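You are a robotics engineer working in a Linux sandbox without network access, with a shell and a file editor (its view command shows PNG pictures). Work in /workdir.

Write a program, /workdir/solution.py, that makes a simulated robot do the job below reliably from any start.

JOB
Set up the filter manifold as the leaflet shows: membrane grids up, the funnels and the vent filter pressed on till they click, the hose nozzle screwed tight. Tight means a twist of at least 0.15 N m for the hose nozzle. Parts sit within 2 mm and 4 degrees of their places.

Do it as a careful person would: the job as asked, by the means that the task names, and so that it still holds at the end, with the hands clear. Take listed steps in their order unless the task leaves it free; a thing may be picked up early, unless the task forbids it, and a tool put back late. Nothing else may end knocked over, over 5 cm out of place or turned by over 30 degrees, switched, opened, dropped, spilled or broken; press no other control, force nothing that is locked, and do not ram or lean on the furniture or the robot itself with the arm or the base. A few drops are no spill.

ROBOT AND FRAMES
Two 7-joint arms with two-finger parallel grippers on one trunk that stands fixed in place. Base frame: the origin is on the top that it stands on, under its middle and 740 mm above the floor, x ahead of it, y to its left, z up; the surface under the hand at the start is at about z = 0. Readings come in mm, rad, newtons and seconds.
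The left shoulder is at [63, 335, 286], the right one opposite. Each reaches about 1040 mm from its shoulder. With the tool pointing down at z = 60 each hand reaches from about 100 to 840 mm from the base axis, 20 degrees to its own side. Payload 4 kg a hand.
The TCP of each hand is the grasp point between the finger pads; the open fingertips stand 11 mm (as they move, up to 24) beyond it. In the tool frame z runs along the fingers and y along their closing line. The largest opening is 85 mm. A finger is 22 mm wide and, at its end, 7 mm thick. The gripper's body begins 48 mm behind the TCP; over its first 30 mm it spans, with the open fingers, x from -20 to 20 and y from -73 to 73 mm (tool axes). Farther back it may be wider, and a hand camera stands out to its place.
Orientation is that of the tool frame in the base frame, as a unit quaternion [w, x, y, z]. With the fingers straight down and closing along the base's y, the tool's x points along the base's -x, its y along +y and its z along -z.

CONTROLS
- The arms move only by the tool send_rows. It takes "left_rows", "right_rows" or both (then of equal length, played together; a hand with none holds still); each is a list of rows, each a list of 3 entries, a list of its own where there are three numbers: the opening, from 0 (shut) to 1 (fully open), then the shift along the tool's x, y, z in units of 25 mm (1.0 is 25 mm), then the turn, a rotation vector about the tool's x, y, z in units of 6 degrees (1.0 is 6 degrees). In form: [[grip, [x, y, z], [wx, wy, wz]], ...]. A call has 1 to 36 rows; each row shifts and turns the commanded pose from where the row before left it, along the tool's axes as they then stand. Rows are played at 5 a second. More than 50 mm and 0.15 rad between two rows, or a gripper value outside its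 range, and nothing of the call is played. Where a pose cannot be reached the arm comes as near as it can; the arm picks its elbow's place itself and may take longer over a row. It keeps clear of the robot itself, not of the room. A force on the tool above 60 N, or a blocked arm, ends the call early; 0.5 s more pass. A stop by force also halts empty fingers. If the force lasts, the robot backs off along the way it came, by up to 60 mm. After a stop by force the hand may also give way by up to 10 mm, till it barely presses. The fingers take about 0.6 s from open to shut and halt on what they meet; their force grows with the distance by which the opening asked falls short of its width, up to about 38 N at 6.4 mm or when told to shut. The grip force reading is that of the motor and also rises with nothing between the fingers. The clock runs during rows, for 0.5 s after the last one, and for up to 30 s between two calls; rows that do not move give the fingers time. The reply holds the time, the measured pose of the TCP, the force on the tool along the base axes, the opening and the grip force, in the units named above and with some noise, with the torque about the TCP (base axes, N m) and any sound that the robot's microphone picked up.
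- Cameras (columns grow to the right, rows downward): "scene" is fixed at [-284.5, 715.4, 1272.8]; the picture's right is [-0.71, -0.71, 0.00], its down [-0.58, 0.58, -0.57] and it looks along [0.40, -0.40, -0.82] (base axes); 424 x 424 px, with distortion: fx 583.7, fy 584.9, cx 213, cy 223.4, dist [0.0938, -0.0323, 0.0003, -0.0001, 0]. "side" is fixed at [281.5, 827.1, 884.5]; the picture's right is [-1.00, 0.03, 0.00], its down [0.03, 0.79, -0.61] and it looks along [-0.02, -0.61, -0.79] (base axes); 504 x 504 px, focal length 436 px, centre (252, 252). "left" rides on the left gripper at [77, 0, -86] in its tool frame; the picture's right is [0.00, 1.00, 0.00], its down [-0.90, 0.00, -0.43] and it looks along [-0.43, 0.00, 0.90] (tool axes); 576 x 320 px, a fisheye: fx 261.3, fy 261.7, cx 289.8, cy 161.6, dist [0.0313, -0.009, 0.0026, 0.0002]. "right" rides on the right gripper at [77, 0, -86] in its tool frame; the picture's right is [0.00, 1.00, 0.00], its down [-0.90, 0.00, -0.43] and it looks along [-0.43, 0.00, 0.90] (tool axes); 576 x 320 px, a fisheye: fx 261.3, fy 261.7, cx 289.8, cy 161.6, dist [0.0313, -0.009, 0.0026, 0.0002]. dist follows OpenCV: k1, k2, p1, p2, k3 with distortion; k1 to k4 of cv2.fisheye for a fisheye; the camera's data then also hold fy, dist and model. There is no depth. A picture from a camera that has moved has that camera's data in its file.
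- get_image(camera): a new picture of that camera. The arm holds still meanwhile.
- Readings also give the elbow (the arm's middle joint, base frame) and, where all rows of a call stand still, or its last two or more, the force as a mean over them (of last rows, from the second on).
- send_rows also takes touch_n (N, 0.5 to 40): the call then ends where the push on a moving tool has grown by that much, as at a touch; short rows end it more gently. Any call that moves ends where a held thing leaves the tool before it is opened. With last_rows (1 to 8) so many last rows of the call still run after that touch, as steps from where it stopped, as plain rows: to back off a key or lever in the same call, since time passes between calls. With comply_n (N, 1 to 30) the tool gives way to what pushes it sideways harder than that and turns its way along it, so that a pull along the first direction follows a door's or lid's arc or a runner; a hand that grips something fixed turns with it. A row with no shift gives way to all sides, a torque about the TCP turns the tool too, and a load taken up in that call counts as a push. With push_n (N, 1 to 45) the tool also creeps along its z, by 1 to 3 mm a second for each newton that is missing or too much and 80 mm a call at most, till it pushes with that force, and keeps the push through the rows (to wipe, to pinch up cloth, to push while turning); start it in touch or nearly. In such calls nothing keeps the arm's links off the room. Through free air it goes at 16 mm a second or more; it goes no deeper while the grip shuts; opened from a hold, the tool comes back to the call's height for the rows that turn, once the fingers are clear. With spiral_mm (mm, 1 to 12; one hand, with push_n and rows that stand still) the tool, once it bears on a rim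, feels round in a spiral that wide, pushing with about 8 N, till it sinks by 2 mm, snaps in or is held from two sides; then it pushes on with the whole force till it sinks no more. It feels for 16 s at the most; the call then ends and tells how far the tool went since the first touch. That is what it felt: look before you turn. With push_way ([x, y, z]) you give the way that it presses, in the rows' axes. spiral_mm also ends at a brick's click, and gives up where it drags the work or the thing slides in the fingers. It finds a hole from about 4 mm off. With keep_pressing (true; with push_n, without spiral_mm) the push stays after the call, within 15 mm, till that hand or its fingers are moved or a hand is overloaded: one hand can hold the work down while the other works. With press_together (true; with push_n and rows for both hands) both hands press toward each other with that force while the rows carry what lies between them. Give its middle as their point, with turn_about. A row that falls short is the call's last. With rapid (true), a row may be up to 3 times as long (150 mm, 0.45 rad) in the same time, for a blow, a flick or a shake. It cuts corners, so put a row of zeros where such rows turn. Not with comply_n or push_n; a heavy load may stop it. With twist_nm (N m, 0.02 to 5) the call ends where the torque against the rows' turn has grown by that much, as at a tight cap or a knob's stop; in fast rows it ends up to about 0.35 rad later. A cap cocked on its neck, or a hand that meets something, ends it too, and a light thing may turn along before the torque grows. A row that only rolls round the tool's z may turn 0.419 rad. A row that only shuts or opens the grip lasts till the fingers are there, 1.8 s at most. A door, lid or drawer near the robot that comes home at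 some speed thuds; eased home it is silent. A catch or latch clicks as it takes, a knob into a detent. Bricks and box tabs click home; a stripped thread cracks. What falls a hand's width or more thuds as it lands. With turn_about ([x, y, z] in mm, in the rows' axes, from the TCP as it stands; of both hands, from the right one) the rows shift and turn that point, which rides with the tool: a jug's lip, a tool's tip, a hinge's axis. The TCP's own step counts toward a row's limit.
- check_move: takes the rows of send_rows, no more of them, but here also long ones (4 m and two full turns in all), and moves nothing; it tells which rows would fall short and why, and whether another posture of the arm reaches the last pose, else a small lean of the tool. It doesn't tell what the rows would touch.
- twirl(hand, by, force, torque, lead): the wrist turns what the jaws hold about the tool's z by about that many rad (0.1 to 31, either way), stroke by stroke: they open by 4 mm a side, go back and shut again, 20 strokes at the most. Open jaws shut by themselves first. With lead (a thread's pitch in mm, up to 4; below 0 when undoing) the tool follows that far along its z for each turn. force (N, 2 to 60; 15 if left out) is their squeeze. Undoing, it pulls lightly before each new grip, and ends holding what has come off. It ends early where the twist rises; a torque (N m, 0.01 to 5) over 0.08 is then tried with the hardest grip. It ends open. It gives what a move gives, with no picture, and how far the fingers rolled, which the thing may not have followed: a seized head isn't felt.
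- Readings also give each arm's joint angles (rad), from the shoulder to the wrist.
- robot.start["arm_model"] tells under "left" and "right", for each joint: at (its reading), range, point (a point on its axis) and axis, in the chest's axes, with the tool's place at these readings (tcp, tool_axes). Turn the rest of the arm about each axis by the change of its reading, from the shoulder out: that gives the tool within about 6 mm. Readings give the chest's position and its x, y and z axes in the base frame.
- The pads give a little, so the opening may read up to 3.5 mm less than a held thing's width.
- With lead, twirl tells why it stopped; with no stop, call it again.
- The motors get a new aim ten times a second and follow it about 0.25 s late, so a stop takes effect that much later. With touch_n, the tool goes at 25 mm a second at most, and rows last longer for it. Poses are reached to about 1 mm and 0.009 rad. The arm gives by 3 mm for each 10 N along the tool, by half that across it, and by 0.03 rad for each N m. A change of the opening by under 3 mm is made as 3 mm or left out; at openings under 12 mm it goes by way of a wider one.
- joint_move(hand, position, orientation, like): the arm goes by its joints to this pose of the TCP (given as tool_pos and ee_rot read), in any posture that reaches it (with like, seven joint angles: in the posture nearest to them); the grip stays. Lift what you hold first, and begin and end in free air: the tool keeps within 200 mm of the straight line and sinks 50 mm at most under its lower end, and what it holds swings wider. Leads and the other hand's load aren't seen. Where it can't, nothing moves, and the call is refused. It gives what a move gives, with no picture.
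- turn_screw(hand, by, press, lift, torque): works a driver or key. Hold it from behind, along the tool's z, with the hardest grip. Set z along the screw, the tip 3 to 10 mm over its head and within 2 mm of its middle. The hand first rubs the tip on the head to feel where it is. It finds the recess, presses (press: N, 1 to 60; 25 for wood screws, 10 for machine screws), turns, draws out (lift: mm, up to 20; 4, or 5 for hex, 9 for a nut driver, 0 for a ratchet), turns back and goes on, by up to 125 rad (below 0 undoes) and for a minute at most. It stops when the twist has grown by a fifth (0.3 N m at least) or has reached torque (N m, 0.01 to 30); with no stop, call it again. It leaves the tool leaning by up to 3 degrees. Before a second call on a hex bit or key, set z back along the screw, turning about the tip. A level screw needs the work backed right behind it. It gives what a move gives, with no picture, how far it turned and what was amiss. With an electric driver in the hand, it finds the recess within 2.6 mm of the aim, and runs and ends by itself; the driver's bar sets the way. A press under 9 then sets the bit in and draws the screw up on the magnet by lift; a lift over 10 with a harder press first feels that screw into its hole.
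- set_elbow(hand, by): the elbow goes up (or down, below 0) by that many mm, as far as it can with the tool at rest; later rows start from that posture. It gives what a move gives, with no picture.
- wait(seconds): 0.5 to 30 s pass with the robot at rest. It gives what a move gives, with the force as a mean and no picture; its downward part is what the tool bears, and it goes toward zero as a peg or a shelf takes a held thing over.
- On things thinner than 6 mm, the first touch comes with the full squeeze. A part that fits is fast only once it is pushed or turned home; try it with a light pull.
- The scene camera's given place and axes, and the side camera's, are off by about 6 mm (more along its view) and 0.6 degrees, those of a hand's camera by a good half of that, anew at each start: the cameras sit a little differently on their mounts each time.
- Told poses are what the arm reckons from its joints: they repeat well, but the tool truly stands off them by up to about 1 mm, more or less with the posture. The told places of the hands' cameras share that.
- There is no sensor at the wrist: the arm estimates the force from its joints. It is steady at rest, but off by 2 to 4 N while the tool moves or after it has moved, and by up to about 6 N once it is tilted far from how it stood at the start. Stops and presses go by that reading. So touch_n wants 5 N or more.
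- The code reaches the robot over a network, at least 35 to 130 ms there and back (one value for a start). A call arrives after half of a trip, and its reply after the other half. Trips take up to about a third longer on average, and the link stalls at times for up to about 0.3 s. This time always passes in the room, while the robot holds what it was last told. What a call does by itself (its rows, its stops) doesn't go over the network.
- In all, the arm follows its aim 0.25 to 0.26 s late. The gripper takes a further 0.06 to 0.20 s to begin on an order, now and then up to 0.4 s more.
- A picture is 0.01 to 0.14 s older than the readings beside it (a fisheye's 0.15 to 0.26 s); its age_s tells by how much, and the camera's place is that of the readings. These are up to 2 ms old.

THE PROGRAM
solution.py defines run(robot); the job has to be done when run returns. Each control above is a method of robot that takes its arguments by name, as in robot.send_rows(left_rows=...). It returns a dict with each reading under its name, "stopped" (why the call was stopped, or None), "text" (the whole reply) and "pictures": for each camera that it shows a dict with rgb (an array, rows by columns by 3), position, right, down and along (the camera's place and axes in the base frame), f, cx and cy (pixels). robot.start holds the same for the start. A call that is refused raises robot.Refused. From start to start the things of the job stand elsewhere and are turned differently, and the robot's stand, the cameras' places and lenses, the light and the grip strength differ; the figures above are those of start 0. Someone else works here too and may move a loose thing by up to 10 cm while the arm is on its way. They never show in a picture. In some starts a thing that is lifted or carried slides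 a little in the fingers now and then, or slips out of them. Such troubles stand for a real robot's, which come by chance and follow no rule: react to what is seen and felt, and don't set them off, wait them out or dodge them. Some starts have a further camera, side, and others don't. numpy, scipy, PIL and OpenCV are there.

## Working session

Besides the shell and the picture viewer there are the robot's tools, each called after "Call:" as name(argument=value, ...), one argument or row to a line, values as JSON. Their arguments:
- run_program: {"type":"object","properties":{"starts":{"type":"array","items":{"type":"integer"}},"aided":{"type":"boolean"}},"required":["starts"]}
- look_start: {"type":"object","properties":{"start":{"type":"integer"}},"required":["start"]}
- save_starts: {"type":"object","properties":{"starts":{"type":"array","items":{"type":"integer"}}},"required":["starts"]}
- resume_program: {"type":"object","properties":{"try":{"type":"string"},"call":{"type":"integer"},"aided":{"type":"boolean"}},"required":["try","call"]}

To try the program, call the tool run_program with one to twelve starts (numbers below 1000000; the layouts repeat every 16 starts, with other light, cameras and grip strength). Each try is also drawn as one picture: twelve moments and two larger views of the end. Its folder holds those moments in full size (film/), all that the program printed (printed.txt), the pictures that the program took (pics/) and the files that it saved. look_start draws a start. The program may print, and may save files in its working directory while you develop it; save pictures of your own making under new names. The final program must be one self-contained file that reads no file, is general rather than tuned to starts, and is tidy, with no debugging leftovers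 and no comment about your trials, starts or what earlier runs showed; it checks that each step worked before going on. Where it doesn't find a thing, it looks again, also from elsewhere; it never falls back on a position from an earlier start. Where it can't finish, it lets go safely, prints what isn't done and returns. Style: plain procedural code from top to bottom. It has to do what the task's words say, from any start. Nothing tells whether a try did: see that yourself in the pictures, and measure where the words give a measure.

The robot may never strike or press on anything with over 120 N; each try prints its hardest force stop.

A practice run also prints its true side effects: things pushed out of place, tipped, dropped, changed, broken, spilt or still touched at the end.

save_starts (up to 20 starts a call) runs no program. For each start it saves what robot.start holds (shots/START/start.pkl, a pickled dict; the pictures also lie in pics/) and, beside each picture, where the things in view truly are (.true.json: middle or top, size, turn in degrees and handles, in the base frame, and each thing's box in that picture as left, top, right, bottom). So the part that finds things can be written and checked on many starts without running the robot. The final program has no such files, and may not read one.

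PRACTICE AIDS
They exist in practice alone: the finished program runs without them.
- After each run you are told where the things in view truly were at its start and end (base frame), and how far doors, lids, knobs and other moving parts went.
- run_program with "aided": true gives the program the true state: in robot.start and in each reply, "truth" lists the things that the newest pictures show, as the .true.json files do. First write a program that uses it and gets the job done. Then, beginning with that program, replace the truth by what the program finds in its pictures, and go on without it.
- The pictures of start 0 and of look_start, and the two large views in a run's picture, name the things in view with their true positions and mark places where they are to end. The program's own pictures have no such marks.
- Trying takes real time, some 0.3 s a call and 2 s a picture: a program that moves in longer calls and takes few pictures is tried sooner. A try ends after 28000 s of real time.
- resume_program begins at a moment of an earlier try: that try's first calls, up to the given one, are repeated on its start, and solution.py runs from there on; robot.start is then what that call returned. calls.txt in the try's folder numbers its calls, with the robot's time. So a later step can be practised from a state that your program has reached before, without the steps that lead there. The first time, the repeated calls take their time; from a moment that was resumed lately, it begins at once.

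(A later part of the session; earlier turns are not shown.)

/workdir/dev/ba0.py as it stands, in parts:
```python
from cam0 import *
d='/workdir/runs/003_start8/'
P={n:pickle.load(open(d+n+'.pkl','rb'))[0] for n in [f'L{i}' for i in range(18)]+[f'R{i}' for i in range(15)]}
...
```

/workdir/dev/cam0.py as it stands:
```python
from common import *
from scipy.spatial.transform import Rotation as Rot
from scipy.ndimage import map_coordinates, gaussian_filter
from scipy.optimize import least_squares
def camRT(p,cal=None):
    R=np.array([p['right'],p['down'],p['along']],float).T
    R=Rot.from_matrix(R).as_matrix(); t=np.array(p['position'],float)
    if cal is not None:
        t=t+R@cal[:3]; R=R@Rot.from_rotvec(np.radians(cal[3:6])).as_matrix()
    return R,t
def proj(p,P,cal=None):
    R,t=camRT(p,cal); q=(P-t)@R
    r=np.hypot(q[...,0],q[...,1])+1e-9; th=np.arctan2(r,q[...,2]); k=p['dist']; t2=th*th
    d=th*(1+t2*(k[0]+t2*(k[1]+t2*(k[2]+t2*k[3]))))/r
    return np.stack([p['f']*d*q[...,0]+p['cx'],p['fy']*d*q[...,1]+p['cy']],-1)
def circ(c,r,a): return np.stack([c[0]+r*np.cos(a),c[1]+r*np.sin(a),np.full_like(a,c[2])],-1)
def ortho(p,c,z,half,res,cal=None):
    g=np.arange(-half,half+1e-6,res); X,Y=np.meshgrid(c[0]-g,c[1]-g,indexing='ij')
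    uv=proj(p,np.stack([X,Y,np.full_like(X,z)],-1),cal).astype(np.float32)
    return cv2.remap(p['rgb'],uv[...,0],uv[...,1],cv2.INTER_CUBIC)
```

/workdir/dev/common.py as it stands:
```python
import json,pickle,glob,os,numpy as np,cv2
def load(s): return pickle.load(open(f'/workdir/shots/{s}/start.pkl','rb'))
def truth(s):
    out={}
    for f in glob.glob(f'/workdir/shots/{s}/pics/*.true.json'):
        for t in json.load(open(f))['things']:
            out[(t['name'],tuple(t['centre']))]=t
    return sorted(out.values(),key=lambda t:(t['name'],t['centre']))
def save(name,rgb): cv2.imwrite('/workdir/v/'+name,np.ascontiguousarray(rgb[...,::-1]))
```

View /workdir/v/a.png

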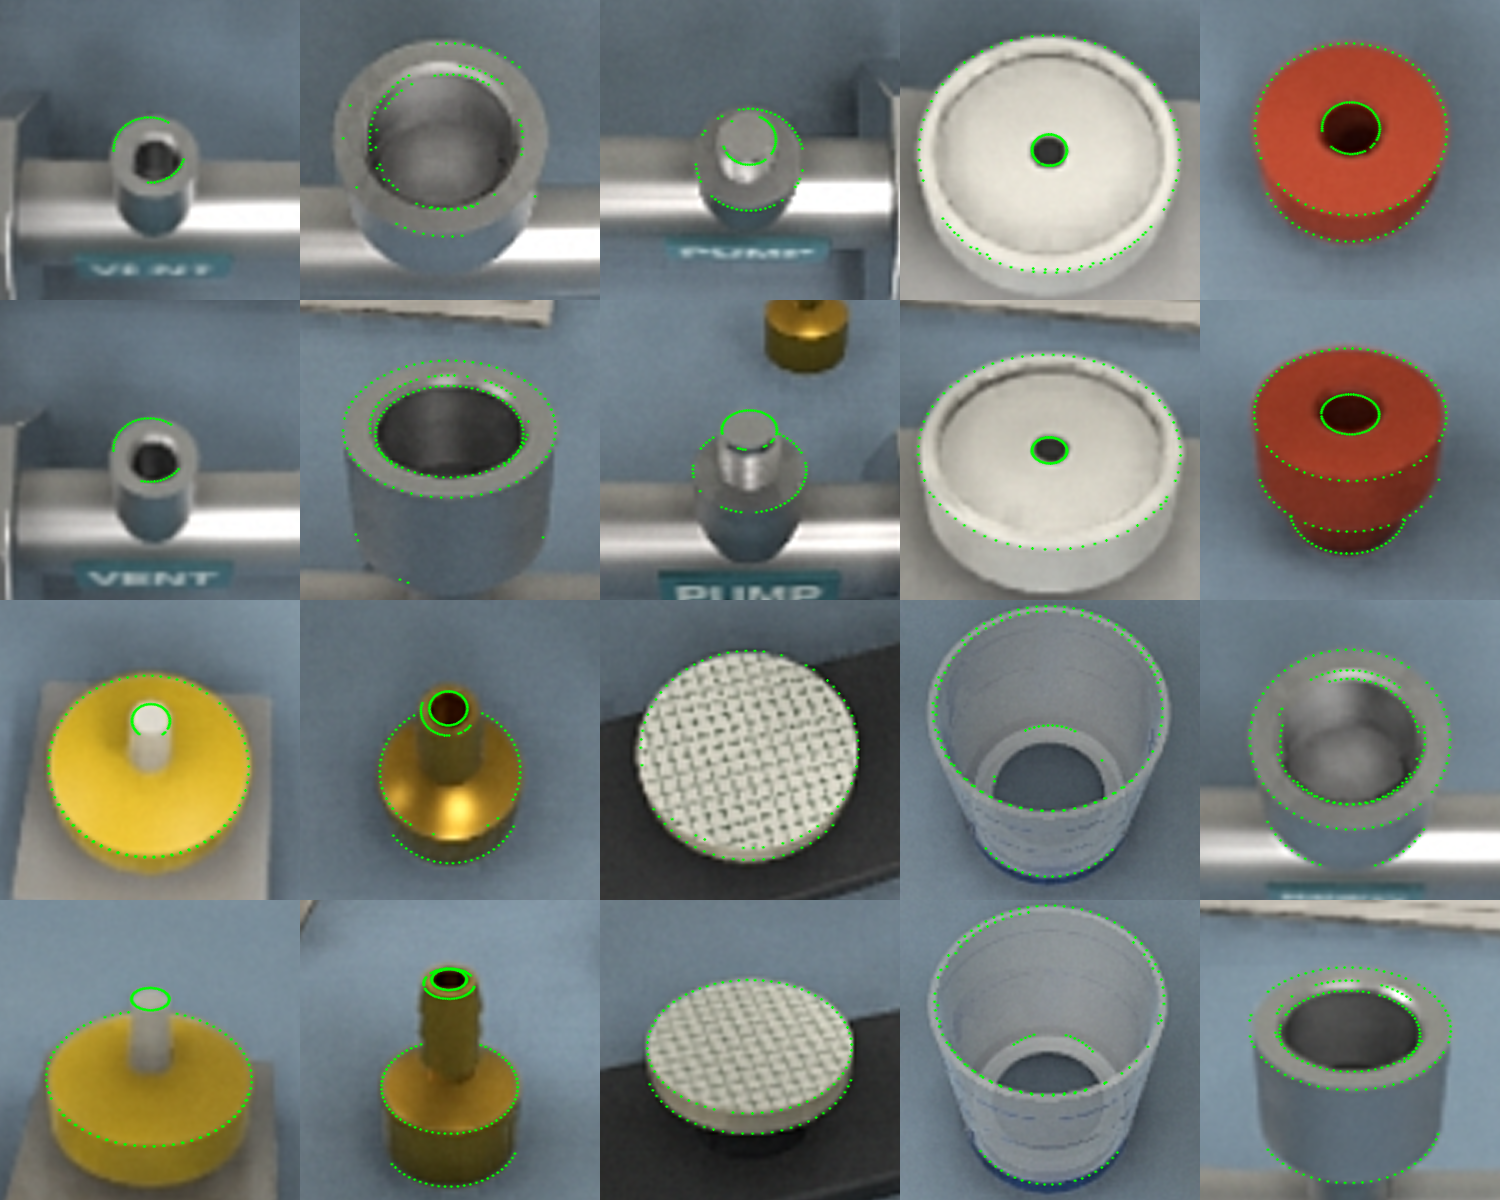

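```bash
cd /workdir; cat > dev/lib1.py <<'E'
import numpy as np, cv2, pickle, time
from scipy.spatial.transform import Rotation as Rot
S={}
BASE={'left':np.array([60.,330]),'right':np.array([60.,-330])}
def quat2R(q): return Rot.from_quat([q[1],q[2],q[3],q[0]]).as_matrix()
def R2quat(R):
    q=Rot.from_matrix(R).as_quat(); return [float(q[3]),float(q[0]),float(q[1]),float(q[2])]
def wrap(a): return (a+180)%360-180
def ori(psi,beta=0):
    # psi: direction of the camera side; beta>0: camera side up
    return Rot.from_euler('z',psi,degrees=True).as_matrix()@np.diag([1.,-1,-1])@Rot.from_euler('y',beta,degrees=True).as_matrix()
def init(robot):
    S['robot']=robot; S['r']=robot.start; S['grip']={'left':1.0,'right':1.0}
def pose(h): return np.array(S['r'][h+'_tool_pos'],float),quat2R(S['r'][h+'_ee_rot'])
def az(h,p): d=p[:2]-BASE[h]; return np.degrees(np.arctan2(d[1],d[0]))
def split(R):
    z=R[:,2]; ax=np.cross([0,0,-1.],z); s=np.linalg.norm(ax); sw=ax/(s+1e-12)*np.arctan2(s,-z[2])
    x=Rot.from_rotvec(-sw).apply(R[:,0]); return sw,np.degrees(np.arctan2(x[1],x[0]))
def path(h,p0,R0,p1,R1,step=40,ang=7):
    s0,y0=split(R0); s1,y1=split(R1)
    dy=wrap(y1-y0)
    if abs(dy)>20 or np.linalg.norm(p1-p0)>120:
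        f0=wrap(y0-az(h,p0)); q7=np.degrees(S['r'][h+'_joint angles'][6]+S['r'][h+'_joint angles'][4])*(-1 if h=='left' else 1)
        f0=q7+wrap(f0-q7)
        dy=wrap(y1-az(h,p1))-f0+az(h,p1)-az(h,p0)
    n=max(1,int(np.ceil(max(np.linalg.norm(p1-p0)/step,(abs(dy)+np.degrees(np.linalg.norm(s1-s0)))/ang))))
    return [(p0+(p1-p0)*t,Rot.from_rotvec(s0+(s1-s0)*t).as_matrix()@ori(y0+dy*t)) for t in np.arange(1,n+1)/n]
def to_rows(p,R,ps,g):
    rows=[]
    for q,Q in ps:
        rows.append([g,(R.T@(q-p)/25).tolist(),(np.degrees(Rot.from_matrix(R.T@Q).as_rotvec())/6).tolist()]); p,R=q,Q
    return rows
def send(h,rows,**k):
    for i in range(0,len(rows),36):
        S['r']=S['robot'].send_rows(**{h+'_rows':rows[i:i+36]},**k)
    return S['r']
def still(h,n=1): return [[S['grip'][h],[0,0,0],[0,0,0]]]*n
def show(h,tag,p=None,R=None):
    r=S['r']; p0,R0=pose(h)
    extra=[l for l in r['text'].split('\n') if not l.startswith(('left','right','chest','time_s'))]
    e='' if p is None else f"err {np.round(p0-p,1)} {np.round(np.degrees(Rot.from_matrix(R0@R.T).as_rotvec()),2)}"
    print(tag,h[0],p0,e,'F',r[h+'_force'],'M',r[h+'_moment'],'w',r[h+'_grip_width'],r[h+'_gripper_force'],'t',r['time_s'],np.round(r[h+'_joint angles'],1),r['stopped'] or '',extra or '')
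def move(h,p,R,step=40,n=1,quiet=False,**k):
    p0,R0=pose(h); p=np.array(p,float)
    r=send(h,to_rows(p0,R0,path(h,p0,R0,p,R,step),S['grip'][h])+still(h,n),**k)
    if not quiet: show(h,'move',p,R)
    return r
def grip(h,w):
    S['grip'][h]=w/85; send(h,still(h,1)); show(h,'grip')
def snap(h,name,cam=None):
    r=S['robot'].get_image(camera=cam or h)
    p=r['pictures'][cam or h]
    pickle.dump((p,{k:v for k,v in r.items() if k!='pictures'},{k:v for k,v in S['r'].items() if k!='pictures'}),open(name+'.pkl','wb'))
    return r
def cam_at(target,dist,psi,beta=0):
    R=ori(psi,beta)
    a=R@np.array([-0.4318,0,0.902])
    return np.array(target)-a*dist-R@np.array([77,0,-86.]),R
E
cat dev/lib1.py > solution.py; cat >> solution.py <<'E'
def run(robot):
    init(robot)
    h='left'
    move('right',[330,-420,330],ori(130))
    move(h,[300,150,280],ori(90))
    for i in range(3): send(h,still(h,1)); show(h,'zero')
    for d in (0.2,0.2,0.2,0.5,0.5,-0.2,-0.2,-0.5,1,-1):
        send(h,[[1,[d/25,0,0],[0,0,0]]]); show(h,f'dx{d}')
    for i in range(4): move(h,[280,150,200],ori(90))
    for i in range(4): move(h,[280,170,200],ori(70))
    i=0
    for p in ([236,109,200],[300,330,170]):
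      for psi in (-120,-60,0,60,120):
        move(h,p,ori(psi+az(h,np.array(p))),n=2); snap(h,f'L{i}'); i+=1
    for p,psi in (([236,109,330],0),([236,150,150],0),([230,250,140],10),([330,450,130],0),([330,450,300],0),([260,540,130],30),([361,314,110],180-30)):
        q,R=pose(h); move(h,[q[0],q[1],max(q[2],200)],R,quiet=True); move(h,[p[0],p[1],max(p[2],200)],ori(psi),quiet=True)
        move(h,p,ori(psi),n=2); snap(h,f'L{i}'); i+=1
    q,R=pose(h); move(h,[q[0],q[1],300],R); move(h,[300,500,330],ori(120))
    h='right'; i=0
    for p in ([240,20,200],[330,-190,170]):
      move(h,[p[0],p[1],250],ori(90))
      for psi in (-120,-60,0,60,120):
        move(h,p,ori(psi+az(h,np.array(p))),n=2); snap(h,f'R{i}'); i+=1
    for p,psi in (([236,20,330],0),([245,-56,135],0),([245,-56,135],170),([363,-69,95],150),([330,-190,300],0),([445,-204,80],0),([275,-248,130],0)):
        q,R=pose(h); move(h,[q[0],q[1],max(q[2],200)],R,quiet=True); move(h,[p[0],p[1],max(p[2],200)],ori(psi),quiet=True)
        move(h,p,ori(psi),n=2); snap(h,f'R{i}'); i+=1
    q,R=pose(h); move(h,[q[0],q[1],300],R)
    r=robot.check_move(right_rows=[[1,[0,0,10],[0,0,0]],[1,[-8,0,0],[0,0,0]]]); print({k:v for k,v in r.items() if k!='truth'})
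    r=robot.check_move(right_rows=[[1,[0,0,2],[0,0,0]]]); print({k:v for k,v in r.items() if k!='truth'})
E
```

```text
(no output)
```

Call:
run_program(
  starts=[8],
  aided=true,
)

```text
start 8: the program ran to its end; ended at 191 s after 128 calls; force stops 0; side effects: none; picture: runs/004_start8/film.png
truly, at the start (base frame, mm): steel manifold middle [236.0, 109.0, 51.0], turned -87.0 degrees; rubber bung middle [296.0, 379.0, 15.0], turned -75.0 degrees; rubber bung middle [174.0, 358.0, 15.0], turned -91.0 degrees; rubber bung middle [361.0, 479.0, 15.0], turned -73.0 degrees; filter base middle [361.0, 379.0, 28.0], turned -90.0 degrees; filter base middle [361.0, 314.0, 28.0], turned -90.0 degrees; filter base middle [361.0, 249.0, 28.0], turned -90.0 degrees; membrane disc middle [423.0, -143.0, 25.0], turned -70.0 degrees; membrane disc middle [445.0, -204.0, 25.0], turned -70.0 degrees; membrane disc middle [467.0, -266.0, 25.0], turned -70.0 degrees; filter funnel middle [227.0, -154.0, 34.0], turned -84.0 degrees; filter funnel middle [275.0, -248.0, 34.0], turned -60.0 degrees; filter funnel middle [191.0, -335.0, 34.0], turned -100.0 degrees; vent filter middle [247.0, 576.0, 28.0], turned -92.0 degrees; hose nozzle middle [363.0, -69.0, 21.0], turned -64.0 degrees; leaflet middle [541.0, 182.0, 133.0], turned -95.0 degrees
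truly, at the end (base frame, mm): steel manifold middle [236.0, 109.0, 51.0], turned -87.0 degrees; rubber bung middle [296.0, 379.0, 15.0], turned -75.0 degrees; rubber bung middle [174.0, 358.0, 15.0], turned -91.0 degrees; rubber bung middle [361.0, 479.0, 15.0], turned -73.0 degrees; filter base middle [361.0, 379.0, 28.0], turned -90.0 degrees; filter base middle [361.0, 314.0, 28.0], turned -90.0 degrees; filter base middle [361.0, 249.0, 28.0], turned -90.0 degrees; membrane disc middle [423.0, -143.0, 25.0], turned -70.0 degrees; membrane disc middle [445.0, -204.0, 25.0], turned -70.0 degrees; membrane disc middle [467.0, -266.0, 25.0], turned -70.0 degrees; filter funnel middle [227.0, -154.0, 34.0], turned -84.0 degrees; filter funnel middle [275.0, -248.0, 34.0], turned -60.0 degrees; filter funnel middle [191.0, -335.0, 34.0], turned -100.0 degrees; vent filter middle [247.0, 576.0, 28.0], turned -92.0 degrees; hose nozzle middle [363.0, -69.0, 21.0], turned -64.0 degrees; vent block middle [247.0, 576.0, 9.0], turned -92.0 degrees
 330.3 -190.   170.5] err [0.3 0.  0.5] [ 0.05 -0.25  0.32] F [-0.1, 0.0, -1.9] M [-0.03, 0.06, 0.11] w 85.2 0.0 t 139.3 [ 0.1  0.2 -0.4  2.1  0.1  0.8 -1.2]  
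move r [ 329.8 -189.6  169.5] err [-0.2  0.4 -0.5] [-0.14  0.08 -0.34] F [0.7, 0.1, -1.3] M [0.11, 0.05, 0.1] w 85.2 0.0 t 142.2 [-0.1  0.3 -0.7  2.1  0.2  0.8 -0.2]  
move r [ 329.9 -189.8  170.5] err [-0.1  0.2  0.5] [ 0.24 -0.09 -0.  ] F [0.5, 1.4, -0.6] M [-0.13, -0.04, 0.05] w 85.2 0.1 t 145.0 [-0.3  0.3 -0.9  2.1  0.3  0.8  0.7]  
move r [ 329.8 -190.1  169.7] err [-0.2 -0.1 -0.3] [-0.08  0.14  0.18] F [0.9, -0.4, -0.1] M [0.03, 0.05, -0.05] w 85.2 0.0 t 147.9 [-0.4  0.5 -1.2  2.1  0.5  0.9  1.5]  
move r [235.9  19.6 330.2] err [-0.1 -0.4  0.2] [-0.11 -0.11 -0.34] F [-0.8, -0.9, -0.8] M [0.28, 0.04, -0.01] w 85.2 0.0 t 155.3 [ 0.6  0.3 -0.7  1.5  0.2  1.4 -1.3]  
move r [244.  -56.3 134.8] err [-1.  -0.3 -0.2] [0.11 0.11 0.46] F [0.7, 1.3, -0.3] M [-0.24, 0.13, 0.33] w 85.2 0.1 t 159.2 [ 0.5  0.4 -0.6  2.1  0.3  0.7 -1.3]  
move r [244.7 -56.5 134.9] err [-0.3 -0.5 -0.1] [0.02 0.23 0.02] F [0.1, 0.6, -0.9] M [-0.17, 0.07, -0.07] w 85.2 0.1 t 167.6 [ 0.1  0.8 -1.4  2.1  0.9  1.   1.1]  
move r [362.4 -68.5  95.4] err [-0.6  0.5  0.4] [ 0.17  0.19 -0.27] F [-0.4, -0.4, -0.4] M [0.05, -0.08, 0.07] w 85.2 0.0 t 171.9 [-0.   0.9 -1.2  1.9  1.   1.   1. ]  
move r [ 330.5 -189.3  299.3] err [ 0.5  0.7 -0.7] [-0.23  0.46  0.11] F [0.5, 0.0, -0.9] M [0.04, 0.13, 0.11] w 85.2 0.1 t 179.7 [-0.4  0.1 -0.9  1.8  0.1  1.3 -0.5]  
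move r [ 445.3 -203.5   80.7] err [0.3 0.5 0.7] [-0.11 -0.23  0.  ] F [-0.6, -1.3, 0.1] M [0.18, -0.16, -0.05] w 85.2 0.1 t 183.9 [-0.1  0.7 -0.6  1.9  0.6  0.7 -0.9]  
move r [ 275.  -247.8  129.3] err [ 0.   0.2 -0.7] [-0.23  0.11 -0.46] F [0.4, -0.1, -1.5] M [-0.01, -0.13, -0.17] w 85.2 0.0 t 188.5 [-0.3  0.2 -0.7  2.4  0.3  0.6 -0.7]  
move r [ 275.1 -248.4  300.4] err [ 0.1 -0.6  0.4] [-0.   -0.23  0.  ] F [-0.6, 1.3, -0.2] M [-0.19, -0.13, 0.06] w 85.2 0.0 t 190.3 [-0.5 -0.2 -0.6  2.  -0.1  1.3 -0.1]  
{'stopped': None, 'text': 'right hand would fall short: row 2 (row 2: joint 4 at its end (1 is at the shoulder); short by 198.0 mm and 0.0 rad; no clear posture reaches the last pose from here)', 'right hand would fall short': 'row 2 (row 2: joint 4 at its end (1 is at the shoulder); short by 198.0 mm and 0.0 rad; no clear posture reaches the last pose from here)', 'pictures': {}}
{'stopped': None, 'text': 'every row is in reach', 'every row is in reach': '', 'pictures': {}}
```

```bash
cd /workdir; head -42 runs/004_start8/printed.txt | sed 's/ M \[[^]]*\] w 85.. 0..//' | cut -c1-170
```

```text
move r [ 330.2 -420.   330.1] err [0.2 0.  0.1] [ 0.01 -0.26 -0.05] F [1.5, 1.4, -0.7] t 2.6 [-0.3 -0.1  0.   1.8  0.   1.4  2.6]  
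move l [300.1 150.  279.2] err [ 0.1  0.  -0.8] [ 0.    0.16 -0.16] F [0.0, 0.2, 1.5] t 11.7 [ 0.3  0.  -0.3  1.9  0.   1.2 -2.2]  
zero l [300.1 150.1 279.1]  F [0.0, 0.2, 1.5] t 12.5 [ 0.3  0.  -0.3  1.9  0.   1.2 -2.2]  
zero l [300.1 150.1 279.2]  F [0.1, 0.1, 1.5] t 13.2 [ 0.3  0.  -0.3  1.9  0.   1.2 -2.2]  
zero l [300.1 150.1 279.2]  F [0.1, 0.3, 1.5] t 14.0 [ 0.3  0.  -0.3  1.9  0.   1.2 -2.2]  
dx0.2 l [300.1 150.1 279.2]  F [0.0, 0.2, 1.6] t 14.8 [ 0.3  0.  -0.3  1.9  0.   1.2 -2.2]  
dx0.2 l [300.  151.1 279.2]  F [-0.6, 0.6, 1.9] t 15.6 [ 0.3  0.  -0.3  1.9  0.   1.2 -2.2]  
dx0.2 l [300.  151.  279.3]  F [-0.7, 0.5, 1.9] t 16.3 [ 0.3  0.  -0.3  1.9  0.   1.2 -2.2]  
dx0.5 l [300.  151.  279.2]  F [-0.6, 0.5, 1.9] t 17.1 [ 0.3  0.  -0.3  1.9  0.   1.2 -2.2]  
dx0.5 l [299.8 151.7 279.3]  F [-0.6, 0.3, 1.9] t 17.9 [ 0.3  0.  -0.3  1.9  0.   1.2 -2.2]  
dx-0.2 l [299.9 151.7 279.3]  F [-0.5, 0.3, 1.9] t 18.6 [ 0.3  0.  -0.3  1.9  0.   1.2 -2.2]  
dx-0.2 l [299.9 151.7 279.3]  F [-0.6, 0.4, 1.9] t 19.4 [ 0.3  0.  -0.3  1.9  0.   1.2 -2.2]  
dx-0.5 l [300.  150.8 279.2]  F [-0.3, 0.1, 2.0] t 20.2 [ 0.3  0.  -0.3  1.9  0.   1.2 -2.2]  
dx1 l [299.8 152.  279.4]  F [-0.4, -0.1, 1.8] t 20.9 [ 0.3  0.  -0.3  1.9  0.   1.2 -2.2]  
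dx-1 l [300.  150.8 279.1]  F [-0.9, 0.2, 1.1] t 21.7 [ 0.3  0.  -0.3  1.9  0.   1.2 -2.2]  
move l [279.9 149.9 200.3] err [-0.1 -0.1  0.3] [0.08 0.24 0.16] F [1.0, 1.2, 1.1] t 23.2 [ 0.4  0.1 -0.3  2.1  0.   0.9 -2.3]  
move l [280.1 150.1 200. ] err [0.1 0.1 0. ] [ 0.08 -0.24  0.16] F [0.4, 1.3, 1.4] t 24.4 [ 0.4  0.1 -0.3  2.1  0.   0.9 -2.3]  
move l [280.2 150.1 200. ] err [0.2 0.1 0. ] [ 0.16 -0.32 -0.32] F [0.1, 1.2, 1.6] t 25.3 [ 0.4  0.1 -0.3  2.1  0.   0.9 -2.3]  
move l [280.  149.8 199.9] err [ 0.  -0.2 -0.1] [-0.41  0.24  0.16] F [-0.6, 1.3, 0.5] t 26.3 [ 0.4  0.1 -0.3  2.1  0.   0.9 -2.3]  
move l [279.6 170.3 200.1] err [-0.4  0.3  0.1] [ 0.   0.  -0.2] F [0.1, 0.5, 0.7] t 27.6 [ 0.3  0.1 -0.3  2.2  0.   0.9 -1.9]  
move l [279.9 169.3 199.7] err [-0.1 -0.7 -0.3] [ 0.    0.   -0.11] F [-0.4, 0.9, 0.6] t 28.6 [ 0.3  0.1 -0.3  2.2  0.   0.9 -1.9]  
move l [280.7 170.9 200.7] err [0.7 0.9 0.7] [0.   0.   0.37] F [-0.5, 1.3, 0.8] t 29.6 [ 0.3  0.1 -0.3  2.2  0.   0.9 -1.9]  
move l [279.9 169.4 199.7] err [-0.1 -0.6 -0.3] [ 0.    0.   -0.11] F [-0.6, 1.4, 0.7] t 30.6 [ 0.3  0.1 -0.3  2.2  0.   0.9 -1.9]  
move l [235.6 109.5 199.6] err [-0.4  0.5 -0.4] [ 0.34  0.03 -0.04] F [-0.8, 0.7, 1.3] t 39.1 [ 0.1  0.2 -0.9  2.1  0.2  0.9  1.9]  
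move l [236.3 109.4 199.3] err [ 0.3  0.4 -0.7] [-0.29  0.22  0.12] F [-0.9, 0.6, 0.8] t 42.0 [ 0.2  0.1 -0.7  2.1  0.1  0.9  0.9]  
move l [236.3 108.9 200.2] err [ 0.3 -0.1  0.2] [ 0.21 -0.36 -0.13] F [0.1, 0.2, 1.3] t 44.8 [ 0.4  0.1 -0.6  2.1  0.1  0.9 -0.1]  
move l [236.2 109.1 200.9] err [0.2 0.1 0.9] [-0.11 -0.01 -0.04] F [0.4, 0.4, 0.9] t 47.6 [ 0.5  0.1 -0.5  2.1  0.1  0.9 -1.1]  
move l [235.8 108.5 200. ] err [-0.2 -0.5  0. ] [-0.13  0.19 -0.04] F [-0.5, 0.6, 1.6] t 50.5 [ 0.6  0.1 -0.4  2.1  0.   0.9 -2.1]  
move l [301.1 329.7 169.4] err [ 1.1 -0.3 -0.6] [0.26 0.02 0.1 ] F [-0.2, 0.4, 0.4] t 56.9 [-0.1  0.1 -0.1  2.3  0.   0.8  2.1]  
move l [299.5 330.6 170.6] err [-0.5  0.6  0.6] [-0.2   0.11 -0.1 ] F [0.1, 1.2, 1.2] t 59.8 [-0.   0.1 -0.   2.3 -0.   0.8  1.1]  
move l [300.3 330.3 170.2] err [0.3 0.3 0.2] [ 0.11 -0.11  0.  ] F [-0.4, 1.5, 1.7] t 62.6 [0.  0.1 0.  2.3 0.  0.8 0. ]  
move l [300.6 329.4 169.8] err [ 0.6 -0.6 -0.2] [ 0.02 -0.26  0.1 ] F [-0.1, 0.3, 1.8] t 65.5 [ 0.1  0.   0.1  2.3 -0.   0.8 -1. ]  
move l [299.  330.5 169.5] err [-1.   0.5 -0.5] [-0.34  0.33 -0.1 ] F [0.5, 0.4, 1.4] t 68.3 [ 0.1  0.1  0.1  2.3 -0.   0.8 -2.1]  
move l [236.8 109.  329.7] err [ 0.8  0.  -0.3] [-0.11  0.11 -0.11] F [0.1, 1.3, 1.7] t 74.9 [ 0.6 -0.1 -0.3  1.8 -0.   1.4 -0.9]  
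move l [236.5 150.1 150.1] err [0.5 0.1 0.1] [ 0.23 -0.23 -0.23] F [-0.7, 0.3, 1.3] t 78.9 [ 0.6  0.1 -0.2  2.3  0.1  0.7 -0.9]  
move l [230.2 250.  139.7] err [ 0.2  0.  -0.3] [ 0.02 -0.23 -0.13] F [-0.3, 1.1, 1.1] t 82.9 [ 0.4  0.  -0.1  2.5  0.   0.6 -0.6]  
move l [330.  449.5 130.2] err [ 0.  -0.5  0.2] [-0.23 -0.23 -0.11] F [-0.4, -0.2, 0.9] t 87.6 [-0.   0.3  0.5  2.3 -0.2  0.7  0.7]  
move l [330.3 450.7 300.1] err [0.3 0.7 0.1] [0.34 0.   0.  ] F [0.4, -0.1, -0.2] t 91.4 [ 0.1 -0.   0.5  1.9  0.   1.3  0.4]  
move l [259.9 540.2 129.3] err [-0.1  0.2 -0.7] [-0.14  0.08 -0.09] F [-0.3, 1.5, 1.3] t 95.6 [-0.3  0.3  0.7  2.3 -0.3  0.7  0.6]  
move l [361.5 314.4 110.6] err [0.5 0.4 0.6] [ 0.14  0.08 -0.02] F [-0.2, 1.0, 1.1] t 102.8 [ 0.4  0.3  0.5  2.3 -0.3  0.6 -2.4]  
move l [361.  315.1 299.9] err [-0.5  0.7 -0.1] [-0.03 -0.11 -0.  ] F [-0.1, 0.6, 1.0] t 104.6 [ 0.6 -0.   0.5  1.9  0.   1.3 -2.7]  
move l [300.1 500.  329.3] err [ 0.1  0.  -0.7] [-0.21 -0.14 -0.  ] F [-0.3, -0.1, 0.0] t 106.4 [ 0.8 -0.2  1.2  1.8  0.2  1.4 -1.7]  
```

```bash
cd /workdir/dev; cat > ba2.py <<'E'
from cam0 import *
import sys
P={}
for d,tag in (('/workdir/runs/003_start8/','a'),('/workdir/runs/004_start8/','b')):
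    for f in sorted(glob.glob(d+'[LR]*.pkl')): P[os.path.basename(f)[:-4]+tag]=pickle.load(open(f,'rb'))[0]
M=np.array([236,109.]);u=np.array([-np.sin(np.radians(3)),np.cos(np.radians(3))])
prof={
'vent':([(0,70),(4,70),(4,85),(5.2,86),(8,86),(8,60),(0,60)],[4,2]),
'cup':([(0,85),(12.5,85),(12.5,100.5),(14,102),(18,102),(18,78),(0,78)],[4,2,5]),
'stud':([(0,79),(5.2,79),(5.2,68),(11,68),(11,55),(0,55)],[3,1]),
'base':([(0,48),(3,48),(21,48),(21,51),(24,51),(24,35),(0,35)],[4,1,5]),
'bung':([(0,5),(4.5,5),(4.5,29),(5.3,30),(17.5,30),(17.5,15),(12,15),(12,0),(0,0)],[4,3,5,7]),
'vf':([(0,50),(3.5,50),(3.5,35),(19,32),(19,20),(0,20)],[3,1,4]),
'noz':([(0,30),(3.3,30),(3.3,42),(5,42),(5.5,20),(14,16),(14,0),(0,0)],[5,2,3,6]),
'mem':([(0,28),(20,28),(20,22),(0,22)],[1,2]),
'fun':([(17,16),(24,16),(27,68),(28.5,68),(28,0),(25,0),(25,12),(17,12)],[3,0,2,4])}
objs=[('vent',M+166*u),('cup',M+100*u),('cup',M),('cup',M-100*u),('stud',M-165*u),('base',[361,314]),('base',[361,379]),('base',[361,249]),('bung',[361,479]),('bung',[296,379]),('vf',[247,576]),('noz',[363,-69]),('mem',[445,-204]),('mem',[423,-143]),('mem',[467,-266]),('fun',[275,-248]),('fun',[227,-154])]
MASK={}
for k in prof:
    m=np.zeros((500,200),np.uint8); cv2.fillPoly(m,[np.round(np.array(prof[k][0])*4).astype(np.int32)],1); MASK[k]=cv2.erode(m,np.ones((3,3)))
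def visible(k,c,pts,eye):
    dv=eye-pts; dv/=np.linalg.norm(dv,axis=1)[:,None]
    q=pts[:,None]+dv[:,None]*np.arange(1.2,90,.7)[None,:,None]
    r=np.hypot(q[...,0]-c[0],q[...,1]-c[1])
    return ~MASK[k][np.clip(np.round(q[...,2]*4).astype(int),0,499),np.clip(np.round(r*4).astype(int),0,199)].any(1)
keys=[(k,i) for k in prof for i in prof[k][1]]; views=list(P)
fixz={('cup',4):102,('base',4):51,('bung',4):30,('vf',1):50,('noz',3):42,('noz',6):0,('mem',1):28,('fun',3):68,('fun',4):0,('bung',7):0}
x=np.concatenate([[3,-3.5,-7,0,0,0,0],[1,-1,0,0,0,0,0]]+[np.array(o[1],float) for o in objs]+[np.array(prof[k][0][i],float) for k,i in keys]+[np.zeros(3*len(views))]); x0=x.copy()
no=len(objs); nk=len(keys)
def un(x): return x[:14].reshape(2,7),x[14:14+2*no].reshape(-1,2),x[14+2*no:14+2*no+2*nk].reshape(-1,2),x[14+2*no+2*nk:].reshape(-1,3)
RT=[camRT(P[v]) for v in views]; VR=np.array([a for a,b in RT]); VT=np.array([b for a,b in RT]); VH=np.array([v[0]=='R' for v in views],int)
p0=P[views[0]]
def pr(x,vi,oi,ki,a):
    cal,xy,rz,dv=un(x)
    W=np.stack([xy[oi,0]+rz[ki,0]*np.cos(a),xy[oi,1]+rz[ki,0]*np.sin(a),rz[ki,1]],-1)-VT[vi]-dv[vi]
    q=np.einsum('ni,nij->nj',W,VR[vi])-cal[VH[vi],:3]
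    q=np.einsum('ni,nij->nj',q,Rot.from_rotvec(np.radians(cal[:,3:6])).as_matrix()[VH[vi]])
    r=np.hypot(q[:,0],q[:,1])+1e-9; th=np.arctan2(r,q[:,2]); k=p0['dist']; t2=th*th
    d=th*(1+t2*(k[0]+t2*(k[1]+t2*(k[2]+t2*k[3]))))/r*(1+cal[VH[vi],6]/100)
    return np.stack([p0['f']*d*q[:,0]+p0['cx'],p0['fy']*d*q[:,1]+p0['cy']],-1)
IM=[cv2.GaussianBlur(P[n]['rgb'].astype(np.float32),(0,0),0.5) for n in views]
A=np.linspace(0,2*np.pi,48,endpoint=False)
S=[]
for vi,v in enumerate(views):
    for oi,(k,xy) in enumerate(objs):
        for i in prof[k][1]:
            r,z=prof[k][0][i]; pts=circ([*xy,z],r,A)
            if np.linalg.norm(pts[0]-VT[vi])>330: continue
            uv=proj(P[v],pts); ok=(uv[:,0]>60)&(uv[:,0]<516)&(uv[:,1]>8)&(uv[:,1]<195)|((abs(uv[:,0]-290)<70)&(uv[:,1]>8)&(uv[:,1]<290))
            if ok.sum()<40: continue
            ok&=visible(k,xy,pts,VT[vi])
            S+=[(vi,oi,keys.index((k,i)),a,i==prof[k][1][0]) for a in A[ok][::1 if r>8 else 3]]
S=np.array(S); print(len(S))
for rng in (4,3,2,2,1.5,1.2,1.0):
    T=S[S[:,4]>0] if rng>2.5 else S
    vi,oi,ki=T[:,:3].T.astype(int); a=T[:,3]
    uv=pr(x,vi,oi,ki,a); t=pr(x,vi,oi,ki,a+.01)-uv; n=np.stack([t[:,1],-t[:,0]],1); n/=np.linalg.norm(n,axis=1)[:,None]
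    s=np.arange(-rng-.5,rng+.51,.1); q=(uv[:,None]+n[:,None]*s[None,:,None]).astype(np.float32); val=np.zeros(q.shape[:2]+(3,))
    for j in np.unique(vi): val[vi==j]=cv2.remap(IM[j],q[vi==j][...,0],q[vi==j][...,1],cv2.INTER_CUBIC)
    g=np.linalg.norm(val[:,10:]-val[:,:-10],axis=2); j=g.argmax(1); ok=(j>0)&(j<g.shape[1]-1)&(g.max(1)>8)
    m=(uv+n*s[5:-5][j][:,None])[ok]; n=n[ok]; vi,oi,ki,a=vi[ok],oi[ok],ki[ok],a[ok]
    sg=np.concatenate([[10,10,10,1,1,1,2]*2]+[[1.5 if o[0] in('vent','stud') else .6]*2 for o in objs]+[[5,.4 if k in fixz else 5] for k in keys]+[np.full(3*len(views),.5)])
    f=lambda x:((pr(x,vi,oi,ki,a)-m)*n).sum(1)
    for it in range(2):
        r=f(x); J=np.stack([(f(x+np.eye(len(x))[i]*.01)-r)/.01 for i in range(len(x)-3*len(views)+0)],1)
        Jv=np.zeros((len(r),3*len(views)))
        for c in range(3):
            dx=np.zeros(len(x)); dx[len(x)-3*len(views)+c::3]=.01; Jv[np.arange(len(r)),3*vi+c]=(f(x+dx)-r)/.01
        J=np.hstack([J,Jv]); w=1/(1+(r/(rng/3))**2)/0.6**2
        x=x-np.linalg.solve(J.T@(J*w[:,None])+np.diag(sg**-2.),J.T@(w*r)+(x-x0)/sg**2)
cal,xy,rz,dv=un(x); print(cal.round(2),'dv',dv.std(0).round(2),abs(dv).max(0).round(2))
for o,p in zip(objs,xy): print(o[0],p.round(2),(p-o[1]).round(2),np.round((p-xy[2])@u,2))
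r=f(x)
for i,k in enumerate(keys): print(k,rz[i].round(2),(ki==i).sum(),r[ki==i].std().round(2))
E
time python3 ba2.py
```

```text
21264
[[ 2.81 -3.02 -7.48 -0.08 -0.18 -0.16  0.18]
 [-0.49 -0.71  2.23 -0.04  0.27  0.19 -0.07]] dv [0.55 0.68 0.42] [1.51 1.97 1.47]
vent [227.59 274.5 ] [ 0.27 -0.27] 165.84
cup [232.41 208.77] [ 1.64 -0.09] 99.95
cup [236.75 108.91] [ 0.75 -0.09] 0.0
cup [241.01   9.14] [-0.23 -0.  ] -99.86
stud [243.79 -55.68] [-0.84  0.1 ] -164.73
base [361.85 313.47] [ 0.85 -0.53] 197.73
base [362.04 378.53] [ 1.04 -0.47] 262.7
base [361.77 248.43] [ 0.77 -0.57] 132.79
bung [362.25 477.93] [ 1.25 -1.07] 361.94
bung [296.64 378.18] [ 0.64 -0.82] 265.76
vf [247.3  575.87] [ 0.3  -0.13] 465.77
noz [362.88 -69.13] [-0.12 -0.13] -184.4
mem [ 444.79 -204.68] [-0.21 -0.68] -324.04
mem [ 422.87 -143.72] [-0.13 -0.72] -262.02
mem [ 466.72 -265.67] [-0.28  0.33] -386.1
fun [ 276.22 -248.46] [ 1.22 -0.46] -358.95
fun [ 228.25 -153.57] [1.25 0.43] -261.68
('vent', 4) [ 6.91 86.58] 116 0.55
('vent', 2) [ 3.61 84.94] 136 0.5
('cup', 4) [ 18.03 101.97] 2753 0.26
('cup', 2) [ 12.72 100.26] 2316 0.46
('cup', 5) [17.78 78.66] 1214 0.3
('stud', 3) [11.04 68.15] 785 0.3
('stud', 1) [ 4.94 79.24] 292 0.36
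('base', 4) [23.88 50.28] 1486 0.31
('base', 1) [ 3.2 48. ] 655 0.2
('base', 5) [23.96 36.68] 697 0.26
('bung', 4) [17.48 29.49] 1165 0.23
('bung', 3) [ 5.3  28.44] 475 0.3
('bung', 5) [17.32 15.25] 572 0.29
('bung', 7) [11.51  0.7 ] 436 0.32
('vf', 3) [19.02 32.33] 185 0.24
('vf', 1) [ 3.26 49.48] 64 0.33
('vf', 4) [18.91 22.28] 86 0.27
('noz', 5) [13.94 16.26] 709 0.25
('noz', 2) [ 3.27 42.53] 286 0.28
('noz', 3) [ 3.27 42.5 ] 286 0.28
('noz', 6) [13.91  0.24] 400 0.33
('mem', 1) [19.98 28.6 ] 883 0.27
('mem', 2) [19.72 22.83] 380 0.32
('fun', 3) [27.49 68.46] 817 0.42
('fun', 0) [17.61 10.93] 362 0.55
('fun', 2) [27.49 68.49] 886 0.42
('fun', 4) [26.77 -0.67] 473 0.47
real	0m6.047s
user	0m7.331s
sys	0m0.541s
```

```bash
cd /workdir; cat >> dev/lib1.py <<'E'
def fine(h,p,R,tol=0.3):
    p=np.array(p,float)
    move(h,p,R,quiet=True,step=20)
    for i in range(6):
        p0,R0=pose(h); e=p-p0; w=Rot.from_matrix(R0.T@R).as_rotvec()
        if np.linalg.norm(e[:2])<tol and np.degrees(np.linalg.norm(w))<.5: break
        send(h,[[S['grip'][h],(R0.T@e*.6/25).tolist(),(np.degrees(w)*.5/6).tolist()]])
    show(h,f'fine{i}',p,R)
def down(h,d,step=1.0,tag='down',**k):
    p,R=pose(h); n=int(np.ceil(abs(d)/step))
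    send(h,[[S['grip'][h],(R.T@np.array([0,0,-d/n])/25).tolist(),[0,0,0]]]*n,**k); show(h,tag)
def up(h,z,step=20):
    p,R=pose(h); move(h,[p[0],p[1],z],R,step=step,quiet=True)
def tr(*names):
    r=S['robot'].get_image(camera='side')
    for t in r['truth']:
        if any(n in t['name'] for n in names): print('   ',t['name'],t['centre'],t['yaw'],t['tilt'],t['foot_top_z'],{k:v for k,v in t.items() if k not in ('name','centre','size','yaw','tilt','foot_top_z','box')})
def pick(h,xy,z,psi,w,name,wg=0):
    R=ori(psi); up(h,max(pose(h)[0][2],230)); move(h,[*xy,230],R,quiet=True)
    S['grip'][h]=w/85; move(h,[*xy,z+60],R,n=2,quiet=True); snap(h,name+'_pre')
    fine(h,[*xy,z],R); grip(h,wg); snap(h,name+'_grip'); down(h,-40,5,'lift'); up(h,230); snap(h,name+'_held')
E
cat dev/lib1.py > solution.py; cat >> solution.py <<'E'
def run(robot):
    init(robot)
    move('left',[300,480,300],ori(100))
    h='right'
    pick(h,[362.9,-69.1],27,60,50,'noz')
    T=[244.2,-55.7]; R=ori(56)
    move(h,[*T,230],R); fine(h,[*T,140],R); snap(h,'noz_hover'); fine(h,[*T,110],R); snap(h,'noz_near')
    down(h,16,0.5,touch_n=6); snap(h,'noz_touch'); tr('nozzle','manifold')
    for i in range(5):
        S['r']=robot.twirl(hand=h,by=3.14,force=15,lead=1.5); show(h,'twirl'); tr('nozzle')
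    snap(h,'noz_done')
E
```

```text
(no output)
```

Call:
run_program(
  starts=[8],
  aided=true,
)

```text
start 8: the program ran to its end; ended at 125 s after 42 calls; force stops 0; side effects: none; picture: runs/005_start8/film.png
truly, at the start (base frame, mm): steel manifold middle [236.0, 109.0, 51.0], turned -87.0 degrees; rubber bung middle [296.0, 379.0, 15.0], turned -75.0 degrees; rubber bung middle [174.0, 358.0, 15.0], turned -91.0 degrees; rubber bung middle [361.0, 479.0, 15.0], turned -73.0 degrees; filter base middle [361.0, 379.0, 28.0], turned -90.0 degrees; filter base middle [361.0, 314.0, 28.0], turned -90.0 degrees; filter base middle [361.0, 249.0, 28.0], turned -90.0 degrees; membrane disc middle [423.0, -143.0, 25.0], turned -70.0 degrees; membrane disc middle [445.0, -204.0, 25.0], turned -70.0 degrees; membrane disc middle [467.0, -266.0, 25.0], turned -70.0 degrees; filter funnel middle [227.0, -154.0, 34.0], turned -84.0 degrees; filter funnel middle [275.0, -248.0, 34.0], turned -60.0 degrees; filter funnel middle [191.0, -335.0, 34.0], turned -100.0 degrees; vent filter middle [247.0, 576.0, 28.0], turned -92.0 degrees; hose nozzle middle [363.0, -69.0, 21.0], turned -64.0 degrees; leaflet middle [541.0, 182.0, 133.0], turned -95.0 degrees
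truly, at the end (base frame, mm): steel manifold middle [236.0, 109.0, 51.0], turned -87.0 degrees; rubber bung middle [296.0, 379.0, 15.0], turned -75.0 degrees; rubber bung middle [174.0, 358.0, 15.0], turned -91.0 degrees; rubber bung middle [361.0, 479.0, 15.0], turned -73.0 degrees; filter base middle [361.0, 379.0, 28.0], turned -90.0 degrees; filter base middle [361.0, 314.0, 28.0], turned -90.0 degrees; filter base middle [361.0, 249.0, 28.0], turned -90.0 degrees; membrane disc middle [423.0, -143.0, 25.0], turned -70.0 degrees; membrane disc middle [445.0, -204.0, 25.0], turned -70.0 degrees; membrane disc middle [467.0, -266.0, 25.0], turned -70.0 degrees; filter funnel middle [227.0, -154.0, 34.0], turned -84.0 degrees; filter funnel middle [275.0, -248.0, 34.0], turned -60.0 degrees; filter funnel middle [191.0, -335.0, 34.0], turned -100.0 degrees; vent filter middle [247.0, 576.0, 28.0], turned -92.0 degrees; hose nozzle middle [244.0, -55.0, 90.0], turned 115.0 degrees; membrane rest middle [445.0, -204.0, 11.0], turned -70.0 degrees
5  0.3]  
grip r [362.6 -69.2  27.1]  F [0.6, -0.7, 0.2] M [0.12, 0.08, 0.1] w 27.6 29.2 t 22.1 [ 0.7  0.7 -0.   2.   0.   0.5  0.3]  
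lift r [362.9 -69.3  66.9]  F [-0.1, 0.3, -2.5] M [-0.11, -0.11, -0.04] w 27.6 29.0 t 24.3 [ 0.7  0.6 -0.   2.   0.   0.6  0.3]  
move r [243.8 -55.8 230.5] err [-0.4 -0.1  0.5] [-0.32  0.35  0.05] F [1.4, 0.0, -0.4] M [-0.02, 0.09, 0.04] w 27.6 29.1 t 28.3 [ 0.8  0.2 -0.2  2.   0.   1.  -0. ]  
fine2 r [244.  -55.8 139.8] err [-0.2 -0.1 -0.2] [ 0.16 -0.05 -0.05] F [-0.3, 0.6, -1.2] M [-0.09, 0.04, -0.13] w 27.6 28.6 t 31.6 [ 0.9  0.3 -0.1  2.1  0.   0.7 -0. ]  
fine5 r [244.  -54.9 110. ] err [-0.2  0.8  0. ] [-0.26 -0.01  0.46] F [1.2, 0.3, -0.3] M [-0.21, 0.24, -0.06] w 27.6 28.1 t 37.5 [ 0.9  0.4 -0.1  2.2  0.1  0.6 -0.1]  
down r [243.6 -55.6 100.6]  F [-0.9, -0.7, -0.4] M [-0.06, -0.01, 0.09] w 27.3 29.4 t 42.2 [ 0.9  0.4 -0.1  2.2  0.1  0.6 -0.1] stopped in row 20 (right hand): the force on the tool changed by as much as was asked; the commanded pose now lies on the row's line, as far along as the tool got ["stopped in row 20 (right hand): the force on the tool changed by as much as was asked; the commanded pose now lies on the row's line, as far along as the tool got"]
    steel manifold [236.0, 109.0, 51.0] -87.0 0 [0.0, 102.0] {}
    hose nozzle [244.0, -55.0, 94.0] -67.0 0 [73.0, 115.0] {}
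twirl r [244.5 -54.6  99.7]  F [0.1, 0.3, 0.6] M [-0.04, 0.03, 0.18] w 41.7 0.1 t 51.4 [ 1.5  0.5  0.7  2.2 -0.5  0.6 -2.6]  ['fingers rolled: 3.142', 'strokes: 2']
    hose nozzle [244.0, -55.0, 94.0] 113.0 0 [73.0, 115.0] {}
twirl r [243.8 -56.3  98.9]  F [2.2, -0.9, -0.7] M [0.0, 0.33, -0.03] w 41.7 0.0 t 69.9 [ 1.5  0.4  0.7  2.2 -0.5  0.6 -2.6]  ['fingers rolled: 3.142', 'strokes: 2']
    hose nozzle [244.0, -55.0, 93.0] -67.0 0 [72.0, 114.0] {}
twirl r [244.9 -54.1  98.1]  F [-0.9, 0.8, 1.3] M [-0.07, -0.23, -0.09] w 41.7 0.0 t 88.0 [ 1.5  0.5  0.7  2.2 -0.5  0.6 -2.6]  ['fingers rolled: 3.142', 'strokes: 2']
    hose nozzle [244.0, -55.0, 92.0] 114.0 0 [71.0, 113.0] {}
twirl r [243.6 -55.9  97.3]  F [0.1, 0.1, -1.8] M [-0.11, -0.04, 0.0] w 41.7 0.0 t 106.3 [ 1.5  0.5  0.6  2.2 -0.5  0.6 -2.6]  ['fingers rolled: 3.142', 'strokes: 2']
    hose nozzle [244.0, -55.0, 91.0] -65.0 0 [70.0, 112.0] {}
twirl r [244.7 -54.3  96.7]  F [0.4, 0.3, -0.7] M [-0.07, -0.02, -0.08] w 41.7 0.2 t 124.5 [ 1.5  0.5  0.6  2.2 -0.5  0.6 -2.6]  ['fingers rolled: 3.142', 'strokes: 2']
    hose nozzle [244.0, -55.0, 90.0] 115.0 0 [69.0, 111.0] {}
```

```bash
cd /workdir; tail -3 runs/005_start8/calls.txt; cat dev/lib1.py > solution.py; cat >> solution.py <<'E'
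def run(robot):
    init(robot)
    h='right'
    S['r']=robot.twirl(hand=h,by=6.28,force=15,lead=2); show(h,'twirl'); tr('nozzle','manif')
    S['r']=robot.twirl(hand=h,by=3,force=30,lead=2,torque=0.25); show(h,'twirl'); tr('nozzle','manif')
    S['grip'][h]=0.5; up(h,260); move(h,[300,-400,300],ori(-20))
    h='left'
    pick(h,[247.3,575.9],46,50,60,'vf')
    T=[227.8,274.5]; R=ori(-20,-6)
    move(h,[300,450,230],ori(20)); move(h,[*T,230],R); fine(h,[*T,165],R); snap(h,'vf_hover'); fine(h,[*T,132],R); snap(h,'vf_near')
    down(h,20,0.5,touch_n=5); snap(h,'vf_touch'); tr('vent','manifold')
    for i in range(8):
        down(h,1.5,0.5); 
        if S['r'][h+'_force'][2]>40: break
    tr('vent','manifold'); snap(h,'vf_done')
E
```

```text
40 124.5 s twirl
41 124.5 s get_image
42 124.6 s get_image
```

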